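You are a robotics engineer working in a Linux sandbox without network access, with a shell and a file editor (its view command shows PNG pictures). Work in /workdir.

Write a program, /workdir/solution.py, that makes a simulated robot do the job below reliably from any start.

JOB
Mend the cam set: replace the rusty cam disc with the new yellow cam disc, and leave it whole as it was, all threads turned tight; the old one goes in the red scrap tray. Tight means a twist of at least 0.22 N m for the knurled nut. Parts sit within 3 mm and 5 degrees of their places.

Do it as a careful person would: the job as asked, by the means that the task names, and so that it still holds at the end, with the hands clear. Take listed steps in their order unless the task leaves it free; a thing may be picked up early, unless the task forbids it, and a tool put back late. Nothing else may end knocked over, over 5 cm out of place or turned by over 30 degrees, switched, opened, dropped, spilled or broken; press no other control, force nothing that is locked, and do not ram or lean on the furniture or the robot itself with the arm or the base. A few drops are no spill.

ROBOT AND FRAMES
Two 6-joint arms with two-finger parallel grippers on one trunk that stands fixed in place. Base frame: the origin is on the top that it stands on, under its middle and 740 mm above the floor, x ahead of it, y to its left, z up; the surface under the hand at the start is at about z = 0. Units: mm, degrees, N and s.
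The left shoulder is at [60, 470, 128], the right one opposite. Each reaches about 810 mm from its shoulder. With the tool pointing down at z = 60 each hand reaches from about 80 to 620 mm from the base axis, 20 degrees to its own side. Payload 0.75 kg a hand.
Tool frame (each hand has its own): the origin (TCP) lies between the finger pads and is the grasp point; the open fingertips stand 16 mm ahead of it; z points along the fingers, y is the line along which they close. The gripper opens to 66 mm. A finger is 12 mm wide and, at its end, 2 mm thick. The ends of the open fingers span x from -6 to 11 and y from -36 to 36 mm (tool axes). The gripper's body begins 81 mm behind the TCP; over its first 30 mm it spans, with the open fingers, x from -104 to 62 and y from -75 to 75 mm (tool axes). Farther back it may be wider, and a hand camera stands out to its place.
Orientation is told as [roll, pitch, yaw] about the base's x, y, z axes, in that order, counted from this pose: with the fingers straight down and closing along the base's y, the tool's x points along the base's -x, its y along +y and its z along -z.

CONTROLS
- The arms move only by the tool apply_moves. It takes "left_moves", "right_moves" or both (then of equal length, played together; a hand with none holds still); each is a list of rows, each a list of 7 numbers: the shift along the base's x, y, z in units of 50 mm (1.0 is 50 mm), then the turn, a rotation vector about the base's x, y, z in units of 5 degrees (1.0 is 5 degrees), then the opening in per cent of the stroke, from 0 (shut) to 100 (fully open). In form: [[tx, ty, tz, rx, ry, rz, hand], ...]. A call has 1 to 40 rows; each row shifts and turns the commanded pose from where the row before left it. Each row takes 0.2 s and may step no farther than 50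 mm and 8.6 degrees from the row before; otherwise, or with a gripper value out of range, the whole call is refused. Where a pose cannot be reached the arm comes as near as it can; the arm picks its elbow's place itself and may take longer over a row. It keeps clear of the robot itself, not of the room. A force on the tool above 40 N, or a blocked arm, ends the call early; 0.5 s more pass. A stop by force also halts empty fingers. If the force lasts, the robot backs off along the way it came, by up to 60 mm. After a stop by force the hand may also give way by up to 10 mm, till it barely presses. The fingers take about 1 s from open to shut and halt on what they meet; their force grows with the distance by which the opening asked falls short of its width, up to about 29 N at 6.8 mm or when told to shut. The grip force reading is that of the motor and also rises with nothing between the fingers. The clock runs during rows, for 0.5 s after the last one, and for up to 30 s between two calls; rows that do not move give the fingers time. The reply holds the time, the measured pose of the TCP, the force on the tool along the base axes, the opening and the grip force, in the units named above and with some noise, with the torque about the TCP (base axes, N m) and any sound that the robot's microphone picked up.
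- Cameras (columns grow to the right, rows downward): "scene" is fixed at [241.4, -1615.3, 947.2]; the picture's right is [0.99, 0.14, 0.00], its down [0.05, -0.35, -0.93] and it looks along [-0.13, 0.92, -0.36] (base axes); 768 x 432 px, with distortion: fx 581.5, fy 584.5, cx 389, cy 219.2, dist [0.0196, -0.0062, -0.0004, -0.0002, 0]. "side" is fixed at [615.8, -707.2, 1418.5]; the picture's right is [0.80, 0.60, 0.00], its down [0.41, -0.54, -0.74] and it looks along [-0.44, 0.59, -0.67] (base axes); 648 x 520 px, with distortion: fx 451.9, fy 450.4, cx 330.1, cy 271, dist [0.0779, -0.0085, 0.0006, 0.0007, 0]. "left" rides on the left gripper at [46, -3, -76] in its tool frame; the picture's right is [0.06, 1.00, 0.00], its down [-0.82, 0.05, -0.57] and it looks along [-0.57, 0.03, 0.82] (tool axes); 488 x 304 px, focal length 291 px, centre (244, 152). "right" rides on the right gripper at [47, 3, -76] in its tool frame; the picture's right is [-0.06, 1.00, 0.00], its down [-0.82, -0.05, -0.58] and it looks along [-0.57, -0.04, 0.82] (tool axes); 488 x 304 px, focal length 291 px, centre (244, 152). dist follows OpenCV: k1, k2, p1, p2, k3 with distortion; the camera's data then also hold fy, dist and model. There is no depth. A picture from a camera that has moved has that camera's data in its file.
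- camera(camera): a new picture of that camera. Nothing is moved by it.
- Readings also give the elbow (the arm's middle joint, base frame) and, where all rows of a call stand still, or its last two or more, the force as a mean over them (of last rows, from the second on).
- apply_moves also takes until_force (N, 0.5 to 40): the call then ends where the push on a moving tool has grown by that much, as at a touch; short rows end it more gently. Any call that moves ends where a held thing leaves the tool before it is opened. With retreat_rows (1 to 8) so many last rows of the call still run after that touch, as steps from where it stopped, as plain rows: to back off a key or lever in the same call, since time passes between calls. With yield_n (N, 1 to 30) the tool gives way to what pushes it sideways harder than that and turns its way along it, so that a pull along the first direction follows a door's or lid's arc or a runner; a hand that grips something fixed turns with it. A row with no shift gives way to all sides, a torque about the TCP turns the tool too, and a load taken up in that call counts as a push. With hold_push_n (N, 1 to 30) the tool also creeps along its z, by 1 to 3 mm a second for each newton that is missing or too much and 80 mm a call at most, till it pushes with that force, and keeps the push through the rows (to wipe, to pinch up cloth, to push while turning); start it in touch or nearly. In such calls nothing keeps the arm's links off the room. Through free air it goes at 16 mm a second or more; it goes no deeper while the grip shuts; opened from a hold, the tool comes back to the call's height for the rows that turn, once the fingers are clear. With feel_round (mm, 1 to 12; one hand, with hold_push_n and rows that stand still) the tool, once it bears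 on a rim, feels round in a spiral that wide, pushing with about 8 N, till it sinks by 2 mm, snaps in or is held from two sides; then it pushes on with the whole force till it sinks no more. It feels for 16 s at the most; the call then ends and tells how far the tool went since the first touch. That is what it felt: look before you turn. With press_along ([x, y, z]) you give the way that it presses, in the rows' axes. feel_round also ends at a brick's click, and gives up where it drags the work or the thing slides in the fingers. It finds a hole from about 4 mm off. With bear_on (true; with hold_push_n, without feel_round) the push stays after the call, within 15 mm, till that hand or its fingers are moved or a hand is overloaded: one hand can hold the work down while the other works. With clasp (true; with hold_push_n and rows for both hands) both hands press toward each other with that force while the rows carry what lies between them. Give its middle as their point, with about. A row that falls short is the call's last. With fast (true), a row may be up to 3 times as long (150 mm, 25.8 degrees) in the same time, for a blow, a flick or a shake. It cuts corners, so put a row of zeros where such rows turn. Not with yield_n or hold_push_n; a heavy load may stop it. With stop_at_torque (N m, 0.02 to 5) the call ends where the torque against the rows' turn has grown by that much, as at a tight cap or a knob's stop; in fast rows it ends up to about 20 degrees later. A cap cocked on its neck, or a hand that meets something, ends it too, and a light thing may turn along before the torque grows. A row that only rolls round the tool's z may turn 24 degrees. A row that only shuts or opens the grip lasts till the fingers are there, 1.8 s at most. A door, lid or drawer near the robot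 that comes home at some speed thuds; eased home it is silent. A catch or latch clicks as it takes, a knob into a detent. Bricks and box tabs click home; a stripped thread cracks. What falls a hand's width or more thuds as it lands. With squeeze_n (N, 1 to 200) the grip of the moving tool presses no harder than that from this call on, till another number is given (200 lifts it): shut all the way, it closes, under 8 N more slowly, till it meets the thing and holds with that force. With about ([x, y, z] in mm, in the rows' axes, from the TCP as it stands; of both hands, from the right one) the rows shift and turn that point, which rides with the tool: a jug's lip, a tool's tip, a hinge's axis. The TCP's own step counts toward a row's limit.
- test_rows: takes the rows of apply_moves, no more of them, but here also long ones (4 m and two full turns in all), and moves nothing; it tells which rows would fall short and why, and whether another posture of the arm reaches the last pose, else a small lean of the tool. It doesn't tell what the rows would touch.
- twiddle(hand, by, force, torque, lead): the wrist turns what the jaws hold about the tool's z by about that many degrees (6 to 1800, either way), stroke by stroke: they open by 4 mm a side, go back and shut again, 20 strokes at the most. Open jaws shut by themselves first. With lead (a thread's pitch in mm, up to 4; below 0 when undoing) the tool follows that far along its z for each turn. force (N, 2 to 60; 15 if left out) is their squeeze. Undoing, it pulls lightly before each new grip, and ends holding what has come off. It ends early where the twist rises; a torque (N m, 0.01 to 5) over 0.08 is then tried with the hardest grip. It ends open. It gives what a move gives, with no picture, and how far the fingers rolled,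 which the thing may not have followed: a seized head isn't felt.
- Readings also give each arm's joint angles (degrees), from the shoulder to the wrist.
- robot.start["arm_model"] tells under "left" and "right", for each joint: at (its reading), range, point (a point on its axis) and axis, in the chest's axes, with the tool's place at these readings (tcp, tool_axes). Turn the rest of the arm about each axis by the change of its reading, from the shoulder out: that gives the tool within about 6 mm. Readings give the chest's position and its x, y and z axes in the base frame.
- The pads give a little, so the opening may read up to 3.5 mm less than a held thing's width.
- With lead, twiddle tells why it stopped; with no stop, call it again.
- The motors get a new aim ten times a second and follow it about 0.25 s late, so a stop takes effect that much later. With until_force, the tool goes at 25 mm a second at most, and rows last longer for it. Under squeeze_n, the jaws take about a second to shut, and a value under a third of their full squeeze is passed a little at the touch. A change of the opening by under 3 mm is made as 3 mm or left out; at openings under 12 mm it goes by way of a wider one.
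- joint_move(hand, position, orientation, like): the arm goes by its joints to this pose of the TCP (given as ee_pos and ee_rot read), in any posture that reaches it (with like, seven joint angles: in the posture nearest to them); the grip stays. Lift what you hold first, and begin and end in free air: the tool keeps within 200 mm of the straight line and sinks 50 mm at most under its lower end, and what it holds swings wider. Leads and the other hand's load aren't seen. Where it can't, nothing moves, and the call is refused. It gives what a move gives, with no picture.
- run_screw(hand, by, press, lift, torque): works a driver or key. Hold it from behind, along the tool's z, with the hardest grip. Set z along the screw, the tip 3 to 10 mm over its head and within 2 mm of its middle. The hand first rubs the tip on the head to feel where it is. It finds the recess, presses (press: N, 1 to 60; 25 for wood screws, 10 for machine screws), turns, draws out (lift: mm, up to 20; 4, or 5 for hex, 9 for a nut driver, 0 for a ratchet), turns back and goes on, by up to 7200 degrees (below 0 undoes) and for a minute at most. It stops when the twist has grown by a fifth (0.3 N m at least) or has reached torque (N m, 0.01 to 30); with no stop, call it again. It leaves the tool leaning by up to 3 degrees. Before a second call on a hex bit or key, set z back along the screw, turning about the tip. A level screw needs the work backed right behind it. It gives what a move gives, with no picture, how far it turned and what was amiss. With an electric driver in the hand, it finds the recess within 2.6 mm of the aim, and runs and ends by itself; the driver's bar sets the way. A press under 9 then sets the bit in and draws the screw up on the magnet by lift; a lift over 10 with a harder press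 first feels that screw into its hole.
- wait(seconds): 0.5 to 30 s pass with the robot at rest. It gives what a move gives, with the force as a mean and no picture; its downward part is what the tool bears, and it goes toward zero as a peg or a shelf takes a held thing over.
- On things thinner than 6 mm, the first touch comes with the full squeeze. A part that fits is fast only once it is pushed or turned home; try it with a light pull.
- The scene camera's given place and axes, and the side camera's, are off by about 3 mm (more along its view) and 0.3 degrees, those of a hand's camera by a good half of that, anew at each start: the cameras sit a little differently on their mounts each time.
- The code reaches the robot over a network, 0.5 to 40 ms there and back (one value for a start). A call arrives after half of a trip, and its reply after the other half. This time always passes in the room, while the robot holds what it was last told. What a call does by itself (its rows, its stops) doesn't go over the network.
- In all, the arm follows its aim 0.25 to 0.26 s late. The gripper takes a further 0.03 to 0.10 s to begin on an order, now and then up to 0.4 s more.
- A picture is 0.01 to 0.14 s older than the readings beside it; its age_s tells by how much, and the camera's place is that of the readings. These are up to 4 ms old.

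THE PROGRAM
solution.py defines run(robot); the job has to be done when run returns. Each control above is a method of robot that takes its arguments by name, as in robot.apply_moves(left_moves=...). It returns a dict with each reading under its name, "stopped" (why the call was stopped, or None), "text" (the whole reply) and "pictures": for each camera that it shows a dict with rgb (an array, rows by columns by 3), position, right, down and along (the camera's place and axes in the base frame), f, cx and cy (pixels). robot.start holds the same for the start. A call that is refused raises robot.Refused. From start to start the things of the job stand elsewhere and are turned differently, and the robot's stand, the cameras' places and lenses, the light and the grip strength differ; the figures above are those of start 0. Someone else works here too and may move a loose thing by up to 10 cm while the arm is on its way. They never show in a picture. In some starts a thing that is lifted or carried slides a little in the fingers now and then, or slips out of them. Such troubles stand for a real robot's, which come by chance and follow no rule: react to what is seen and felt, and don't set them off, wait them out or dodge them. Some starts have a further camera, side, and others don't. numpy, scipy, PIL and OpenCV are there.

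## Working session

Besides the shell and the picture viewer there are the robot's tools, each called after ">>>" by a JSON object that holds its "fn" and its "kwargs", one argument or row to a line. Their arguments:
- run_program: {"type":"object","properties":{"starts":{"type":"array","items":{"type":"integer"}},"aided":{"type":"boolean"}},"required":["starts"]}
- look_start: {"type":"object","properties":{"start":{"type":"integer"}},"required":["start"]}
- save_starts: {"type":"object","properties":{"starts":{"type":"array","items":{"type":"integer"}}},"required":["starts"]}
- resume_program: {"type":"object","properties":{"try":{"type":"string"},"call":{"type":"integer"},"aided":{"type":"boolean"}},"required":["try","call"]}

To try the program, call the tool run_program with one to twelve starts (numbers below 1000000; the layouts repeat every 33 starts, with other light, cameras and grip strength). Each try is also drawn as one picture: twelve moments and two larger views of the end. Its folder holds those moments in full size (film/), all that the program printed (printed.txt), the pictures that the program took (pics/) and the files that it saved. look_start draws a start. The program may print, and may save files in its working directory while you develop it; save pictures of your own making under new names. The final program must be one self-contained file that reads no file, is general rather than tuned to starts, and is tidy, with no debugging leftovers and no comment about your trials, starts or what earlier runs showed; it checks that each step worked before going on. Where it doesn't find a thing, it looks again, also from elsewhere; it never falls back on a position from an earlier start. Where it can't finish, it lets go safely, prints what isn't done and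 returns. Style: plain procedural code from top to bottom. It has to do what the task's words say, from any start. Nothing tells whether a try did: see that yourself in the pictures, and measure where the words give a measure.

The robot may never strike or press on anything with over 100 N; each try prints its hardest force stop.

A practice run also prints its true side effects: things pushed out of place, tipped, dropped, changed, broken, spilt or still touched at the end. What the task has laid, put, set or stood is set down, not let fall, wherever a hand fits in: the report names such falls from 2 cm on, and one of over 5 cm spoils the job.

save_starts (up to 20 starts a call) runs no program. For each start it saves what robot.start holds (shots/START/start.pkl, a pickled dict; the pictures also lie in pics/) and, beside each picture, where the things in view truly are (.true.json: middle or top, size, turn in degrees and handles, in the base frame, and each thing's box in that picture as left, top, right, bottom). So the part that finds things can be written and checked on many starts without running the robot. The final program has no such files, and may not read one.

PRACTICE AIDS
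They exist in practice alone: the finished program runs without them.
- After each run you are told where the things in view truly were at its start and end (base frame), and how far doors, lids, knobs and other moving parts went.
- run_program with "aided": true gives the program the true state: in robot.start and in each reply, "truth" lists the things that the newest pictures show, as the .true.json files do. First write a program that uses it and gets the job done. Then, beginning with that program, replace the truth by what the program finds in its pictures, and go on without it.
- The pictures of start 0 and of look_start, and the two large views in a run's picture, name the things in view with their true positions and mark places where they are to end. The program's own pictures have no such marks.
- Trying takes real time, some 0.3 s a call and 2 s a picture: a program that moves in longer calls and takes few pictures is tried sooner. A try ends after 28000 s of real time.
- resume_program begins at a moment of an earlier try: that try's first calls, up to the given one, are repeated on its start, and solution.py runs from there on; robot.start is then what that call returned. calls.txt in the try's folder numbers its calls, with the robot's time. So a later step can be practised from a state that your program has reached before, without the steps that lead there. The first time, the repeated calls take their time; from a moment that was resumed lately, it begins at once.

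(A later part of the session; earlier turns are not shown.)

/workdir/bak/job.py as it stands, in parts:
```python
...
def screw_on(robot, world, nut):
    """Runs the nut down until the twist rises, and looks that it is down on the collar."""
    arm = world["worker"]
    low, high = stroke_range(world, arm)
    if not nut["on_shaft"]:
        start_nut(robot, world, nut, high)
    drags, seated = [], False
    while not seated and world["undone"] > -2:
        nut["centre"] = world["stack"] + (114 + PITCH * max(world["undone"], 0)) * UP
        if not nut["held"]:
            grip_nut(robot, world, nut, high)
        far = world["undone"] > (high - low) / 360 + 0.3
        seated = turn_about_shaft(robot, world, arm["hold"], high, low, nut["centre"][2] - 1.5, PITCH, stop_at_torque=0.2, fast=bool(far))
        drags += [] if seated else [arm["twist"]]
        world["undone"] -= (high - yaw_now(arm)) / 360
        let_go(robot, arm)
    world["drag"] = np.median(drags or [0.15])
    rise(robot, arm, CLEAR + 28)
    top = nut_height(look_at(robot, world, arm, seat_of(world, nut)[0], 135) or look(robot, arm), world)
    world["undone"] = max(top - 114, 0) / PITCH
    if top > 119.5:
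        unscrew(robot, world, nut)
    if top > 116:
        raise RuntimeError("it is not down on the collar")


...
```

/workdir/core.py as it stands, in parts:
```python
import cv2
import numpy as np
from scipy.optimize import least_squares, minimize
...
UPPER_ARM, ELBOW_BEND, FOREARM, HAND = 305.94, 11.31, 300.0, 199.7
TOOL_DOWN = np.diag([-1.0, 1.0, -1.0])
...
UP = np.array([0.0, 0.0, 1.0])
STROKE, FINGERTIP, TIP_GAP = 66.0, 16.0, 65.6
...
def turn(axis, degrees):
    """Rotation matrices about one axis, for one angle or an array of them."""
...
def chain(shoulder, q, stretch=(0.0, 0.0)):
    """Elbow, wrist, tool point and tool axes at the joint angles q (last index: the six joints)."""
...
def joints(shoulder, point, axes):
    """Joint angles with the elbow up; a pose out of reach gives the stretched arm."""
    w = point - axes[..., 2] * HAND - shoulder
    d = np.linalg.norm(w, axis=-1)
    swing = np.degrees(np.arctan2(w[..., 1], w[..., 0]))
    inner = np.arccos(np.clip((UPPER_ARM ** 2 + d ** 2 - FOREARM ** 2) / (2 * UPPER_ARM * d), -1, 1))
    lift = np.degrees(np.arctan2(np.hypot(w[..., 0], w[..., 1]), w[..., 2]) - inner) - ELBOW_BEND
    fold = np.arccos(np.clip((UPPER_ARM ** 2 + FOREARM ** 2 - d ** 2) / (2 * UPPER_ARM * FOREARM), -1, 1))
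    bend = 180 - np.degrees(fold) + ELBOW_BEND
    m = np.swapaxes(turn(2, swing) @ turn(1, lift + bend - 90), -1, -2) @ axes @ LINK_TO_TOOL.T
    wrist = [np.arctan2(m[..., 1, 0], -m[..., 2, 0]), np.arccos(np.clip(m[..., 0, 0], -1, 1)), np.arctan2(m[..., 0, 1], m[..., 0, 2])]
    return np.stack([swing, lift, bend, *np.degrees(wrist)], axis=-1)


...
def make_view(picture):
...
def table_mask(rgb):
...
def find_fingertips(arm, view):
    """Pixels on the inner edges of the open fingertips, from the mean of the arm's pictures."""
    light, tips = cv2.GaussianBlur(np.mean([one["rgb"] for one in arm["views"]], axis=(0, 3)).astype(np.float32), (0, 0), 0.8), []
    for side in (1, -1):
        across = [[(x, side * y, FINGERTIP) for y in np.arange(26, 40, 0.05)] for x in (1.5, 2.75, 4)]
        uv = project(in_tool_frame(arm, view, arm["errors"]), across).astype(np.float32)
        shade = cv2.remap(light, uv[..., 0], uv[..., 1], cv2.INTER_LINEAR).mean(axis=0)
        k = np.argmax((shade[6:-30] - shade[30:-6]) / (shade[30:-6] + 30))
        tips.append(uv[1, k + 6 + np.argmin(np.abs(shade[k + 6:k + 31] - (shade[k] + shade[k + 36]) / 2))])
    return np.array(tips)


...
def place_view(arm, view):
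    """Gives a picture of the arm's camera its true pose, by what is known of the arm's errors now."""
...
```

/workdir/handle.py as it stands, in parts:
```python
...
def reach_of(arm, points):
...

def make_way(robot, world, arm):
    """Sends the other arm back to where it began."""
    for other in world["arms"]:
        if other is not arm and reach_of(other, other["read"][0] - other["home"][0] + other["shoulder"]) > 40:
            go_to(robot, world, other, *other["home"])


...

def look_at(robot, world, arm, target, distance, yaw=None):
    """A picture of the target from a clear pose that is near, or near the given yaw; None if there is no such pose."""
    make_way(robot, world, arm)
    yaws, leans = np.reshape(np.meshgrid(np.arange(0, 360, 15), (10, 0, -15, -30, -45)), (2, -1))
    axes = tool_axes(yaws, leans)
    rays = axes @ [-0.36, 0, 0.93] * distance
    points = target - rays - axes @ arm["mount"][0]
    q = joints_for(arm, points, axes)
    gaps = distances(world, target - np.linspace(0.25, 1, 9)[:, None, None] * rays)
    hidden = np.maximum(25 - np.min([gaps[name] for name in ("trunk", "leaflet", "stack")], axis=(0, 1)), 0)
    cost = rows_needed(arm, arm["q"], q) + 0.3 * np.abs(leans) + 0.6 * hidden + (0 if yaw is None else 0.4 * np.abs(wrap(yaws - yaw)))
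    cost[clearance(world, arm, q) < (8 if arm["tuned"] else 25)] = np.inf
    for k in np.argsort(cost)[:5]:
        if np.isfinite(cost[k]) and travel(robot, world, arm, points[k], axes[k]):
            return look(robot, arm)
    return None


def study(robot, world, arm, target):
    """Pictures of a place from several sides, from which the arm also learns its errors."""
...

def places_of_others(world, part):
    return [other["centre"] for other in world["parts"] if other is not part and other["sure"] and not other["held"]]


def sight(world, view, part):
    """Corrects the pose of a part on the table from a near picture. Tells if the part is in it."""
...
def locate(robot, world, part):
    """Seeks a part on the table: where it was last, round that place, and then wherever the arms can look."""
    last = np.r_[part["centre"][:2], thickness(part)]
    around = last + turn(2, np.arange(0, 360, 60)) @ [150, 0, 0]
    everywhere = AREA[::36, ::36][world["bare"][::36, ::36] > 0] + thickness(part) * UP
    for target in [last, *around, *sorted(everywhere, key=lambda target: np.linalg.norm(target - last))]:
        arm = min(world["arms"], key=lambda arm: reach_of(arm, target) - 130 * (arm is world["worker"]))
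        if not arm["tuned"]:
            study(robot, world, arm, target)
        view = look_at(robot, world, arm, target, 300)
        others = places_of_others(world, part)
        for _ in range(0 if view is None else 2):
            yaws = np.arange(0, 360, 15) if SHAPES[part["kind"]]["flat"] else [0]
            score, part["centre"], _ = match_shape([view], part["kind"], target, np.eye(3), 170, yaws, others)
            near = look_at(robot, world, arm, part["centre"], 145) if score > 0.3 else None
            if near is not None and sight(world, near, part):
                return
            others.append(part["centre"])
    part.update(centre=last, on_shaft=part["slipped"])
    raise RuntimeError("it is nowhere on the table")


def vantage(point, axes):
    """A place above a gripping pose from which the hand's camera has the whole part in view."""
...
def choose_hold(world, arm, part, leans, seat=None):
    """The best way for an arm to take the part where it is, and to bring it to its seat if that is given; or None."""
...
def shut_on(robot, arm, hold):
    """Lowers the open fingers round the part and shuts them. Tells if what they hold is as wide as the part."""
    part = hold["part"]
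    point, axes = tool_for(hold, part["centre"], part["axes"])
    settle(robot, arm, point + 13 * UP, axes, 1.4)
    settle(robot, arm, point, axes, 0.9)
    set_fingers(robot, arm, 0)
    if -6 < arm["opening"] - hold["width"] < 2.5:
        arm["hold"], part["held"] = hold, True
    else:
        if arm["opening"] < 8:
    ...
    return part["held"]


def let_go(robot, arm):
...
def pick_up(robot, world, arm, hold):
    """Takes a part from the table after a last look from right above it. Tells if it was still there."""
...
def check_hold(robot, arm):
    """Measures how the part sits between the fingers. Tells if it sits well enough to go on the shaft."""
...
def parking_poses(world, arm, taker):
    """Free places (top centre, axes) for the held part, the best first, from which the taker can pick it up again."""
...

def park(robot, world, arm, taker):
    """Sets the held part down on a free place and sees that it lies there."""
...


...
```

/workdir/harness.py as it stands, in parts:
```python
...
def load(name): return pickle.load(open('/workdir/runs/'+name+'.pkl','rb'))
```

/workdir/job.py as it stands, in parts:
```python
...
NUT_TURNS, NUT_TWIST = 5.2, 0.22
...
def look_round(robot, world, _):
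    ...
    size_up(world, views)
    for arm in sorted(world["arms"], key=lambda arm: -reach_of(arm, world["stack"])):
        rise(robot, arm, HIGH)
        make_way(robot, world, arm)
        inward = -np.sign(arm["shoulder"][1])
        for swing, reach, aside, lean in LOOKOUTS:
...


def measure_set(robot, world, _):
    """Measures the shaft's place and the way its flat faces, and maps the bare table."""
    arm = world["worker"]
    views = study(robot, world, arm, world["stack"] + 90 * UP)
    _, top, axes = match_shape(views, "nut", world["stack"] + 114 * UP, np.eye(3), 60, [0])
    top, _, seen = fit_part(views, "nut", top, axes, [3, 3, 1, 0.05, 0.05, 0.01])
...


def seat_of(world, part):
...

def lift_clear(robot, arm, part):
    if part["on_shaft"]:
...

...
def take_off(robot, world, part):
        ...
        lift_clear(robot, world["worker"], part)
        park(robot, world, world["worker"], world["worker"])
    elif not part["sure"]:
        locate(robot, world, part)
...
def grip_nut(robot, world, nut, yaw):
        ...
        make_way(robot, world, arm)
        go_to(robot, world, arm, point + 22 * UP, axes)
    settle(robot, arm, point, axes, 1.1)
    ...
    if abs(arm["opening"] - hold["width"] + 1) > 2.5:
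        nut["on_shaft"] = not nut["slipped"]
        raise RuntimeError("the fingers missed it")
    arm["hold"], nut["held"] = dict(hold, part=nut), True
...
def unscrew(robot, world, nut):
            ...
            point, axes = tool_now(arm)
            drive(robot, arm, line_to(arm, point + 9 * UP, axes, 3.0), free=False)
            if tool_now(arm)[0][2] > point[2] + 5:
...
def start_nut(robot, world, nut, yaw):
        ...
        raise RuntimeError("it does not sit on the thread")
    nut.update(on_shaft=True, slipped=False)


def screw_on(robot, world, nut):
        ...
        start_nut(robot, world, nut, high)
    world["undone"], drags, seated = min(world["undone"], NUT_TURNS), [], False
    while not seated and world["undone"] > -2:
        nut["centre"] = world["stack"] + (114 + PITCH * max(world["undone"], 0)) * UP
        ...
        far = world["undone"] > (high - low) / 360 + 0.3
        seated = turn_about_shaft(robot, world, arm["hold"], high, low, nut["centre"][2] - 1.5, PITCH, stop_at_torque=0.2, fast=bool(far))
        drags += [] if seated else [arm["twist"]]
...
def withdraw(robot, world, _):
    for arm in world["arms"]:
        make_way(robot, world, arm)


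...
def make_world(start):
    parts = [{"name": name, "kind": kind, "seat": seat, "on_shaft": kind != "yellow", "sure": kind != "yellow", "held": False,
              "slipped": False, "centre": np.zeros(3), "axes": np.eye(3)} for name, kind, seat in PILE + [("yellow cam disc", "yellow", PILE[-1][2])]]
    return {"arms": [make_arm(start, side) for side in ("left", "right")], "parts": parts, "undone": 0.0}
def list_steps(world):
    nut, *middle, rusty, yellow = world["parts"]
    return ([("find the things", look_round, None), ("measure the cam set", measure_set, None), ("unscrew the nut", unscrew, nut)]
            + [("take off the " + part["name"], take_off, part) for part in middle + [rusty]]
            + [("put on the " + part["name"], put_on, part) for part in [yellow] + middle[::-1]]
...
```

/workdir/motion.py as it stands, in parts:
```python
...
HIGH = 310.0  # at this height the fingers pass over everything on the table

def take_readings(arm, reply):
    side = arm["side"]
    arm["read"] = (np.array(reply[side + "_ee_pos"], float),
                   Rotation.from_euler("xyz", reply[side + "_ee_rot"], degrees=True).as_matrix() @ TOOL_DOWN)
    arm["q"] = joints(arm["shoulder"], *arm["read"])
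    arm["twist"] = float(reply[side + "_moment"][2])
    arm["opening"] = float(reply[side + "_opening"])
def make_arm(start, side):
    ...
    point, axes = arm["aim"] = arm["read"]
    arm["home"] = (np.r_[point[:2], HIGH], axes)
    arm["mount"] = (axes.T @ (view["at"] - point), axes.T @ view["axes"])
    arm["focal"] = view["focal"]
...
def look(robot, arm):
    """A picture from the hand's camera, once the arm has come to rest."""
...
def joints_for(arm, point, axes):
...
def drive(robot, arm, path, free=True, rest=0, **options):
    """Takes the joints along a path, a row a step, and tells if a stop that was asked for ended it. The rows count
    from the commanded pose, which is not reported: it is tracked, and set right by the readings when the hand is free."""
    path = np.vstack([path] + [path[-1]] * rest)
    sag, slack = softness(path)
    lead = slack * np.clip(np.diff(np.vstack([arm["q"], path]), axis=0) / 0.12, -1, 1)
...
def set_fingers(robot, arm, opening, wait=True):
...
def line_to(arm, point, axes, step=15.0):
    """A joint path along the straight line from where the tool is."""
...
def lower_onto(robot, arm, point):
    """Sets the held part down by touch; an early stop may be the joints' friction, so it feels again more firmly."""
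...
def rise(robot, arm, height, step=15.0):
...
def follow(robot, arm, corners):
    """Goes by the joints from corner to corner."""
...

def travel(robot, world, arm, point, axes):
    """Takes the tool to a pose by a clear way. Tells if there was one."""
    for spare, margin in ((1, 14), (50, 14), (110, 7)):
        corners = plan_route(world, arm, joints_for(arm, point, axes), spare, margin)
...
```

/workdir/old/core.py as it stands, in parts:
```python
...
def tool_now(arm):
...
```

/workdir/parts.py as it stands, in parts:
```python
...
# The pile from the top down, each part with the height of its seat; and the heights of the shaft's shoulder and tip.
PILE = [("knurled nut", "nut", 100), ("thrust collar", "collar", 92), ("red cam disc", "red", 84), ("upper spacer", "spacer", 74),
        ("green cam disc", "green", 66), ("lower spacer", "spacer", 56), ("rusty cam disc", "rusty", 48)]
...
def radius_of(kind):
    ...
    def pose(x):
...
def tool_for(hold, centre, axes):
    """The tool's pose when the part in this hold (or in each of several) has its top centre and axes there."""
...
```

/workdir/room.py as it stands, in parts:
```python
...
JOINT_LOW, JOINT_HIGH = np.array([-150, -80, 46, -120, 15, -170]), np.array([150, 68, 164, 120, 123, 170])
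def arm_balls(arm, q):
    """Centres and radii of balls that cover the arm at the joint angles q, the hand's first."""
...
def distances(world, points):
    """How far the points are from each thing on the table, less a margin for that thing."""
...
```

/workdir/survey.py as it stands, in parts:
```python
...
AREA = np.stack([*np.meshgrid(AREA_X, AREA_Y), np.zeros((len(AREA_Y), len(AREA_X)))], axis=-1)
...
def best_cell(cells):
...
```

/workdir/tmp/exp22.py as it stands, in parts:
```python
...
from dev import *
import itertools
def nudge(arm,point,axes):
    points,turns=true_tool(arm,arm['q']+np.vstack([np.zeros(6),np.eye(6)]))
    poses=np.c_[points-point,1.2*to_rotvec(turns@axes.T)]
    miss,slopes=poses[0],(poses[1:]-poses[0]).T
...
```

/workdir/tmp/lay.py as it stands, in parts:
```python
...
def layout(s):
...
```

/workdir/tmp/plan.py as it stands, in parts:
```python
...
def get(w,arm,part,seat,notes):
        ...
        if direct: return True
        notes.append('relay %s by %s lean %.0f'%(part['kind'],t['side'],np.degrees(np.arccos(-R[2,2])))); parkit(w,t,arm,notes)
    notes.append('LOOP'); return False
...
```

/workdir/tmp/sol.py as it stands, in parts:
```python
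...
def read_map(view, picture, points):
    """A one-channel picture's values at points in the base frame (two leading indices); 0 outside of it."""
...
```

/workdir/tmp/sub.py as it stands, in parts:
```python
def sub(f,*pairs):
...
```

View /workdir/tmp/o.png

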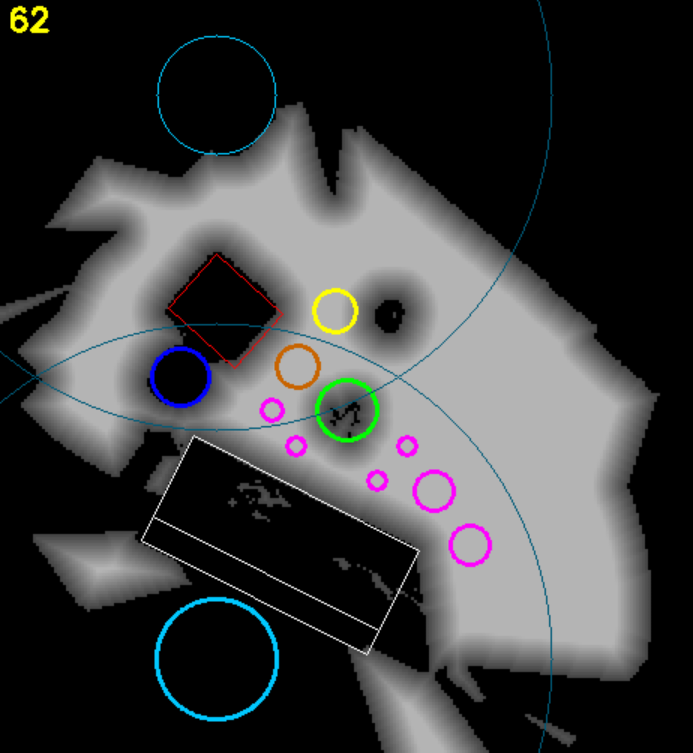

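```bash
cd /workdir && cp core.py parts.py room.py motion.py survey.py handle.py job.py bak/ && cat > tmp/e1.py <<'E'
import sys; sys.path.insert(0,'/workdir/tmp')
from sub import sub
sub('core.py',
('''    """Joint angles with the elbow up; a pose out of reach gives the stretched arm."""''',
 '''    """Joint angles with the elbow up. A pose out of reach gives an arm that points at it, still a little bent."""'''),
("d = np.linalg.norm(w, axis=-1)\n","d = np.minimum(np.linalg.norm(w, axis=-1), UPPER_ARM + FOREARM - 8)\n"))
sub('motion.py',
('''    arm["home"] = (np.r_[point[:2], HIGH], axes)
''','''    arm["home"] = (np.array([shoulder[0] + 250, shoulder[1], HIGH]), TOOL_DOWN)
'''),
('''    path = np.vstack([path] + [path[-1]] * rest)
''','''    path = np.minimum(np.vstack([path] + [path[-1]] * rest), JOINT_HIGH + 1)
'''),
('''        take_readings(arm, reply)
        if reply["stopped"]:
''','''        take_readings(arm, reply)
        if "out of reach" in reply["text"]:
            arm["aim"] = arm["read"]
            raise RuntimeError("the " + arm["side"] + " arm fell short")
        if reply["stopped"]:
'''),
('''def travel(robot, world, arm, point, axes):
    """Takes the tool to a pose by a clear way. Tells if there was one."""
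''','''def take_route(robot, world, arm, point, axes):
    """Takes the tool to a pose by a clear way. Tells if there was one."""
'''))
open('/workdir/motion.py','a').write('''

def send_home(robot, world, arm):
    if np.linalg.norm(arm["read"][0] - arm["home"][0]) > 50 and not take_route(robot, world, arm, *arm["home"]):
        raise RuntimeError("the " + arm["side"] + " arm cannot make way")


def travel(robot, world, arm, point, axes):
    """Sends the other arm out of the way and takes this one to a pose. Tells if there was a clear way."""
    send_home(robot, world, next(other for other in world["arms"] if other is not arm))
    return take_route(robot, world, arm, point, axes)


def go_to(robot, world, arm, point, axes):
    if not travel(robot, world, arm, point, axes):
        raise RuntimeError("there is no clear way for the " + arm["side"] + " arm")
''')
s=open('/workdir/handle.py').read()
a=s.index('def make_way'); b=s.index('def look_at(')
s=s[:a]+s[b:]
s=s.replace('    make_way(robot, world, arm)\n','')
a=s.index('def park(')
s=s[:a]+'''def park(robot, world, arm, taker, seat=None):
    """Sets the held part down on a free place, from which the taker can bring it to its seat, and sees that it lies there."""
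    part, poses = arm["hold"]["part"], parking_poses(world, arm, taker)
    handy = (pose for pose in poses if choose_hold(world, taker, dict(part, centre=pose[0], axes=pose[1]), [0], seat))
    for centre, axes in islice(chain_of(islice(handy, 4), poses), 7):
        point, tool = tool_for(arm["hold"], centre, axes)
        if not travel(robot, world, arm, point + 24 * UP, tool):
            continue
        if lower_onto(robot, arm, point) > 6.5:
            world["bare"] = np.minimum(world["bare"], np.linalg.norm((AREA - centre)[..., :2], axis=-1) - 40)
            rise(robot, arm, 70)
            check_hold(robot, arm)
            raise RuntimeError("something is in the way on the table")
        let_go(robot, arm)
        part.update(centre=centre, axes=axes)
        rise(robot, arm, point[2] + 20)
        drive(robot, arm, line_to(arm, vantage(point, tool), tool))
        if not sight(world, look(robot, arm), part):
            locate(robot, world, part)
        return
    raise RuntimeError("there is no free place for it")


def bring_near(robot, world, arm, part, seat=None):
    """A hold in which the arm can take a part from the table to its seat. If there is none, an arm first lays it nearer."""
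    for _ in range(6):
        for holder in world["arms"]:
            if holder["hold"]:
                park(robot, world, holder, arm, seat)
        if not part["sure"]:
            locate(robot, world, part)
        if np.linalg.det(part["axes"]) < 0 and seat:
            raise RuntimeError("it lies face down")
        direct = choose_hold(world, arm, part, [0], seat)
        if direct:
            return direct
        ways = [(one, choose_hold(world, one, part, [0, -12, -24, -36, 12, 24])) for one in world["arms"]]
        if not any(hold for _, hold in ways):
            part["sure"] = False
            raise RuntimeError("no hand can get at it")
        mover, hold = min((way for way in ways if way[1]), key=lambda way: way[1]["cost"] - 40 * (way[0] is arm))
        pick_up(robot, world, mover, dict(hold, passing=True))
    raise RuntimeError("it could not be brought within reach")


def fetch(robot, world, arm, part, seat=None):
    """Takes a part from the table in a hold that suits its seat, unless the arm has it so already."""
    for _ in range(5):
        if arm["hold"] and not arm["hold"].get("passing"):
            return
        pick_up(robot, world, arm, bring_near(robot, world, arm, part, seat))
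    raise RuntimeError("it could not be taken")
'''
s=s.replace("islice(chain_of(islice(handy, 4), poses), 7)","itertools.chain(itertools.islice(handy, 4), poses[:3])")
open('/workdir/handle.py','w').write(s)
sub('core.py',("import cv2\n","import itertools\n\nimport cv2\n"))
sub('handle.py',
('''def places_of_others(''','''def tune(robot, world, arm, place):
    """Lets an arm that does not know its errors yet study bare table, as near to a place as it can with ease."""
    if not arm["tuned"]:
        cost = np.linalg.norm(AREA - place, axis=-1) + 3 * np.maximum(reach_of(arm, AREA) - 420, 0) + 4 * np.maximum(70 - world["bare"], 0)
        study(robot, world, arm, best_cell(-cost)[0] + np.random.default_rng(len(arm["views"])).normal(0, [20, 20, 0]))


def places_of_others('''),
('''        if not arm["tuned"]:
            study(robot, world, arm, target)
''','''        tune(robot, world, arm, target)
'''),
('''    part = hold["part"]
    point, axes = tool_for(hold, part["centre"], part["axes"])
    set_fingers(robot, arm, STROKE, wait=False)
''','''    part = hold["part"]
    point, axes = tool_for(hold, part["centre"], part["axes"])
    tune(robot, world, arm, point)
    set_fingers(robot, arm, STROKE, wait=False)
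'''))
sub('job.py',
('''    for arm in sorted(world["arms"], key=lambda arm: -reach_of(arm, world["stack"])):
        rise(robot, arm, HIGH)
        make_way(robot, world, arm)
''','''    arms = sorted(world["arms"], key=lambda arm: -reach_of(arm, world["stack"]))
    for arm in arms:
        rise(robot, arm, HIGH)
    for arm, other in (arms, arms[::-1]):
        follow(robot, other, [joints(other["shoulder"], *other["home"])])
'''),
('''    arm = world["worker"]
    make_way(robot, world, arm)
    part["centre"], part["axes"]''','''    arm = world["worker"]
    part["centre"], part["axes"]'''),
('''        make_way(robot, world, arm)
        go_to(robot, world, arm, point + 22''','''        go_to(robot, world, arm, point + 22'''),
('''        park(robot, world, world["worker"], world["worker"])
''','''        park(robot, world, world["worker"], world["worker"], seat_of(world, part))
'''),
('''def lift_clear(''','''def lay_ready(robot, world, part):
    """Sees to it that the working arm can take the new disc, while there is still room on the table."""
    bring_near(robot, world, world["worker"], part, seat_of(world, part))


def lift_clear('''),
('''        nut["on_shaft"] = not nut["slipped"]
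''','''        if arm["opening"] < 20:
            nut.update(on_shaft=False, sure=False, slipped=True)
'''),
('''line_to(arm, point + 9 * UP, axes, 3.0), free=False)''','''line_to(arm, point + 14 * UP, axes, 4.0), free=False, rest=2)'''),
('''    nut.update(on_shaft=True, slipped=False)
''','''    nut.update(on_shaft=True, slipped=False)
    world["undone"] = NUT_TURNS
'''),
('''    world["undone"], drags, seated = min(world["undone"], NUT_TURNS), [], False
''','''    drags, seated = [], False
'''),
('''    if not arm["tuned"]:
        study(robot, world, arm, part["centre"])
''','''    tune(robot, world, arm, part["centre"])
'''),
('''    for arm in world["arms"]:
        make_way(robot, world, arm)
''','''    for arm in world["arms"]:
        send_home(robot, world, arm)
'''),
('''("measure the cam set", measure_set, None), ("unscrew the nut", unscrew, nut)]''','''("measure the cam set", measure_set, None),
             ("lay the yellow disc ready", lay_ready, yellow), ("unscrew the nut", unscrew, nut)]'''))
E
python tmp/e1.py && grep -n make_way *.py; sed -i 's/log(.park.,lambda r,robot,w,arm,t:/log("park",lambda r,robot,w,arm,*t:/' dev.py; grep -n '"park"' dev.py; grep -h "out of reach" runs/024*/log.txt | grep -v "other arm" | sed 's/.*(row [0-9]*: //; s/short by.*//' | sort | uniq -c; grep -c "out of reach" runs/024*/log.txt
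```

```text
28:log("park",lambda r,robot,w,arm,*t:f"{arm['side']} at {tool_now(arm)[0][:2]}")
     16 joint 2, 3 at its end (1 is at the shoulder); 
      6 joint 5 at its end (1 is at the shoulder); 
      1 the arm is stretched; 
runs/024_start34/log.txt:0
runs/024_start35/log.txt:22
runs/024_start36/log.txt:0
runs/024_start37/log.txt:0
runs/024_start41/log.txt:0
runs/024_start53/log.txt:0
runs/024_start58/log.txt:45
runs/024_start59/log.txt:0
runs/024_start61/log.txt:0
runs/024_start62/log.txt:0
runs/024_start63/log.txt:0
```

```bash
cd /workdir
cat > tmp/fake.py <<'E'
"""kinematic offline run of the real job code with perfect perception. usage: fake.py move(0/1) starts..."""
import sys,pickle,time; sys.path.insert(0,'/workdir'); sys.path.insert(0,'/workdir/tmp')
import core,parts,room,motion,survey,handle,job
from job import *; from lay import layout
np.set_printoptions(precision=0,suppress=True,linewidth=220)
MODS=(core,parts,room,motion,survey,handle,job); LL=pickle.load(open('/workdir/tmp/leaf.pkl','rb')); G={}
def put(name,f):
    for m in MODS:
        if hasattr(m,name): setattr(m,name,f)
def note(t): G['notes'].append(t)
def f_drive(robot,arm,path,free=True,rest=0,**o):
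    path=np.minimum(np.array(path),JOINT_HIGH+1); w=G['w']
    c,r=arm_balls(arm,path); g=distances(w,c); k=len(FINGER_BALLS)
    for n in ('leaflet','trunk'): G['min'][n]=min(G['min'].get(n,99),(g[n]-r)[...,2:].min()+(10 if n=='leaflet' else 8))
    o2=[a for a in w['arms'] if a is not arm][0]; c2,r2=arm_balls(o2,o2['q']); G['min']['arm']=min(G['min'].get('arm',999),(np.linalg.norm(c[...,None,:]-c2,axis=-1)-r[:,None]-r2).min())
    G['min']['elbow']=min(G['min'].get('elbow',99),path[:,2].min() if G['rows']>12 else 99)
    arm['q']=path[-1]; arm['read']=arm['aim']=chain(arm['shoulder'],arm['q'])[2:]; G['rows']+=len(path); arm['twist']=0.6 if G['step'].startswith('tight') else 0.1
    return 'stop_at_torque' in o and w['undone']<0.5
def f_fingers(robot,arm,op,wait=True): arm['opening']=op if op else G.get('width',33)
_shut=shut_on
def f_shut(robot,arm,hold): G['width']=hold['width']-1; G['picks']+=1; r=_shut(robot,arm,hold); G['width']=33; return r
def f_look(robot,arm): return place_view(arm,{'q':arm['q']})
def f_down(robot,arm,p,f): arm['q']=joints_for(arm,p,tool_now(arm)[1]); return 0.
def f_sight(w,view,part):
    if G['move'] and part is G['victim'] and G['step'].startswith('put'):
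        G['move']=0
        for _ in range(200):
            c=part['centre']+turn(2,G['rng'].uniform(0,360))@[G['rng'].uniform(50,100),0,0]; part['held']=True; d=min(distances(w,c).values())-radius_of(part['kind']); part['held']=False
            if d>5: G['true']=(c,turn(2,G['rng'].uniform(-40,40))@part['axes']); note('moved %s to %s'%(part['kind'],c[:2])); break
        part['sure']=False; return False
    return True
def f_locate(robot,w,part):
    if G.get('true'): part['centre'],part['axes']=G.pop('true')
    arm=min(w['arms'],key=lambda arm: reach_of(arm,part['centre'])-130*(arm is w['worker'])); handle.tune(robot,w,arm,part['centre'])
    if handle.look_at(robot,w,arm,part['centre'],300) is None: note('NOLOOK300 '+part['kind'])
    if handle.look_at(robot,w,arm,part['centre'],145) is None: note('NOLOOK145 '+part['kind'])
    part['sure']=True
_pick=pick_up
def f_pick(robot,w,arm,hold):
    if hold.get('passing'): note('relay %s by %s'%(hold['part']['kind'],arm['side']))
    return _pick(robot,w,arm,hold)
def f_measure(robot,w,_):
    handle.study(robot,w,w['worker'],w['stack']+90*UP); w['key']=G['key']; w['nut top']=114
    for p in w['parts'][:-1]: p['centre'],p['axes']=seat_of(w,p)
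for n,f in dict(drive=f_drive,set_fingers=f_fingers,shut_on=f_shut,look=f_look,feel_down=f_down,sight=f_sight,locate=f_locate,pick_up=f_pick,measure_set=f_measure,learn_from=lambda a,v:a['views'].append(v) or True,check_hold=lambda r,a:True,
    size_up=lambda w,v:None,fit_part=lambda v,k,c,a,*x:(c,a,1.),match_shape=lambda v,k,c,a,*x:(1.,c,a),find_tray=lambda v:(G['w']['tray']*[1,1,0],G['w']['tray'][2],1.),recover=lambda r,w:None).items(): put(n,f)
class Robot:
    class Refused(Exception): pass
move=int(sys.argv[1])
for s in (map(int,sys.argv[2:]) if sys.argv[2:] else range(33)):
    t0=time.time(); st=pickle.load(open(f'/workdir/shots/{s%33}/start.pkl','rb')); T=layout(s%33); g=lambda n:np.r_[T[n].get('centre',T[n].get('top'))[:2],0.]
    w=make_world(st); w['stack']=g('knurled nut'); w['tray']=g('scrap')+T['scrap']['yaw']*UP; w['leaflet']=LL[s%33]; rng=np.random.default_rng(s+100*move)
    G.clear(); G.update(w=w,notes=[],min={},rows=0,picks=0,key=turn(2,T['scrap']['yaw']),move=move,rng=rng,victim=w['parts'][rng.integers(8)])
    Y=w['parts'][-1]; yy=T['yellow cam disc']['yaw']; Y.update(centre=g('yellow cam disc')+8*UP-turn(2,yy)@[6.5,0,0],axes=turn(2,yy))
    bare=np.zeros(AREA.shape[:2],bool)
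    for c,pic in st['pictures'].items():
        v=make_view(pic); bare|=read_map(v,table_mask(v['rgb']),AREA)>0.5
    bare=cv2.morphologyEx(bare.astype(np.uint8),cv2.MORPH_CLOSE,np.ones((21,21),np.uint8)); bare[np.linalg.norm(AREA-Y['centre'],axis=-1)<36]=0; w['bare']=5*cv2.distanceTransform(np.pad(bare,1),cv2.DIST_L2,5)[1:-1,1:-1]
    robot=Robot(); robot.start=st; ok=True
    for name,step,part in job.list_steps(w):
        G['step']=name
        for k in range(3):
            try: step(robot,w,part); break
            except RuntimeError as e: note('!! %s: %s'%(name,e))
        else: ok=False; break
    print(s,'OK' if ok else 'FAIL',w['worker']['side'],'rows',G['rows'],'picks',G['picks'],{k:round(v) for k,v in G['min'].items()},G['notes'],'%.0fs'%(time.time()-t0),flush=True)
E
export OMP_NUM_THREADS=1; (python tmp/fake.py 0 $(seq 0 16) > tmp/f1.txt 2>&1 &  python tmp/fake.py 0 $(seq 17 32) > tmp/f2.txt 2>&1; wait); cat tmp/f1.txt tmp/f2.txt | cut -c1-330
```

```text
0 OK right rows 1265 picks 15 {'leaflet': 61, 'trunk': 33, 'arm': 353, 'elbow': 67} ['relay rusty by right'] 4s
1 OK right rows 1219 picks 15 {'leaflet': 48, 'trunk': 23, 'arm': 364, 'elbow': 67} ['relay rusty by right'] 4s
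2 OK right rows 1254 picks 15 {'leaflet': 82, 'trunk': 19, 'arm': 360, 'elbow': 67} ['relay rusty by right'] 4s
3 OK right rows 1211 picks 15 {'leaflet': 44, 'trunk': 31, 'arm': 302, 'elbow': 59} ['relay rusty by left'] 5s
4 OK right rows 1230 picks 15 {'leaflet': 39, 'trunk': 50, 'arm': 362, 'elbow': 67} ['relay rusty by right'] 5s
5 OK right rows 1238 picks 15 {'leaflet': 86, 'trunk': 32, 'arm': 134, 'elbow': 36} ['relay rusty by right'] 5s
6 OK right rows 1264 picks 15 {'leaflet': 57, 'trunk': 36, 'arm': 357, 'elbow': 67} ['relay rusty by right'] 5s
7 OK right rows 1165 picks 15 {'leaflet': 33, 'trunk': 32, 'arm': 299, 'elbow': 62} ['relay rusty by left'] 5s
8 OK right rows 1090 picks 14 {'leaflet': 33, 'trunk': 35, 'arm': 371, 'elbow': 67} [] 4s
9 OK right rows 1299 picks 15 {'leaflet': 24, 'trunk': 22, 'arm': 379, 'elbow': 67} ['relay rusty by right'] 5s
10 OK right rows 1256 picks 15 {'leaflet': 40, 'trunk': 25, 'arm': 81, 'elbow': 36} ['relay rusty by right'] 5s
11 OK right rows 1175 picks 15 {'leaflet': 80, 'trunk': 22, 'arm': 302, 'elbow': 59} ['relay rusty by left'] 5s
12 OK right rows 1410 picks 16 {'leaflet': 14, 'trunk': 31, 'arm': 163, 'elbow': 48} ['relay yellow by right', 'relay rusty by right'] 6s
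13 OK right rows 1274 picks 15 {'leaflet': 40, 'trunk': 21, 'arm': 102, 'elbow': 36} ['relay rusty by right'] 5s
14 OK right rows 1229 picks 15 {'leaflet': 51, 'trunk': 16, 'arm': 157, 'elbow': 59} ['relay rusty by left'] 5s
15 OK right rows 1257 picks 15 {'leaflet': 99, 'trunk': 20, 'arm': 370, 'elbow': 67} ['relay rusty by right'] 5s
16 OK right rows 1228 picks 15 {'leaflet': 77, 'trunk': 16, 'arm': 298, 'elbow': 60} ['relay rusty by left'] 5s
17 OK right rows 1224 picks 15 {'leaflet': 60, 'trunk': 18, 'arm': 315, 'elbow': 65} ['relay rusty by left'] 4s
18 OK right rows 1263 picks 15 {'leaflet': 49, 'trunk': 32, 'arm': 357, 'elbow': 67} ['relay rusty by right'] 4s
19 OK right rows 1264 picks 15 {'leaflet': 39, 'trunk': 24, 'arm': 140, 'elbow': 50} ['relay rusty by right'] 4s
20 OK right rows 1328 picks 15 {'leaflet': 29, 'trunk': 17, 'arm': 131, 'elbow': 48} ['relay rusty by right'] 6s
21 OK right rows 1270 picks 15 {'leaflet': 30, 'trunk': 21, 'arm': 160, 'elbow': 62} ['relay rusty by right'] 5s
22 OK right rows 1232 picks 15 {'leaflet': 99, 'trunk': 33, 'arm': 263, 'elbow': 56} ['relay rusty by left'] 5s
23 OK right rows 1146 picks 14 {'leaflet': 24, 'trunk': 25, 'arm': 382, 'elbow': 67} [] 5s
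24 OK right rows 1261 picks 15 {'leaflet': 40, 'trunk': 21, 'arm': 116, 'elbow': 51} ['relay rusty by right'] 5s
25 OK left rows 1156 picks 15 {'leaflet': 21, 'trunk': 58, 'arm': 148, 'elbow': 56} ['relay yellow by left'] 5s
26 OK right rows 1329 picks 16 {'leaflet': 19, 'trunk': 74, 'arm': 79, 'elbow': 36} ['relay yellow by right', 'relay rusty by right'] 5s
27 OK left rows 1260 picks 16 {'leaflet': 79, 'trunk': 69, 'arm': 86, 'elbow': 48} ['relay yellow by left', 'relay rusty by left'] 5s
28 OK right rows 1299 picks 15 {'leaflet': 25, 'trunk': 35, 'arm': 85, 'elbow': 37} ['relay rusty by right'] 5s
29 OK right rows 1384 picks 16 {'leaflet': 20, 'trunk': 43, 'arm': 157, 'elbow': 48} ['relay yellow by left', 'relay rusty by right'] 6s
30 OK right rows 1326 picks 15 {'leaflet': 21, 'trunk': 48, 'arm': 146, 'elbow': 44} ['relay rusty by right'] 5s
31 OK right rows 1251 picks 15 {'leaflet': 82, 'trunk': 23, 'arm': 66, 'elbow': 37} ['relay rusty by right'] 5s
32 OK right rows 1199 picks 15 {'leaflet': 84, 'trunk': 23, 'arm': 300, 'elbow': 59} ['relay rusty by left'] 5s
```

```bash
cd /workdir && export OMP_NUM_THREADS=1; (python tmp/fake.py 1 $(seq 0 65) > tmp/f1.txt 2>&1 &  python tmp/fake.py 2 $(seq 0 65) > tmp/f2.txt 2>&1; wait); cat tmp/f1.txt tmp/f2.txt | grep -c OK;  cat tmp/f1.txt tmp/f2.txt | grep -E "FAIL|!!|NOLOOK|Error" | cut -c1-430; cat tmp/f1.txt tmp/f2.txt | grep -E "(leaflet|trunk)': (-|[0-9],|1[01],)" | cut -c1-250
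```

```text
131
15 FAIL right rows 618 picks 7 {'leaflet': 99, 'trunk': 18, 'arm': 383, 'elbow': 67} ['moved spacer to [ 59. -57.]', '!! put on the lower spacer: no hand can get at it', '!! put on the lower spacer: no hand can get at it', '!! put on the lower spacer: no hand can get at it'] 4s
17 OK right rows 1258 picks 16 {'leaflet': 52, 'trunk': 10, 'arm': 315, 'elbow': 65} ['moved collar to [ 29. -93.]', 'relay collar by right', 'relay rusty by left'] 5s
25 OK left rows 1171 picks 15 {'leaflet': 11, 'trunk': 58, 'arm': 148, 'elbow': 56} ['relay yellow by left', 'moved spacer to [411. 428.]'] 4s
```

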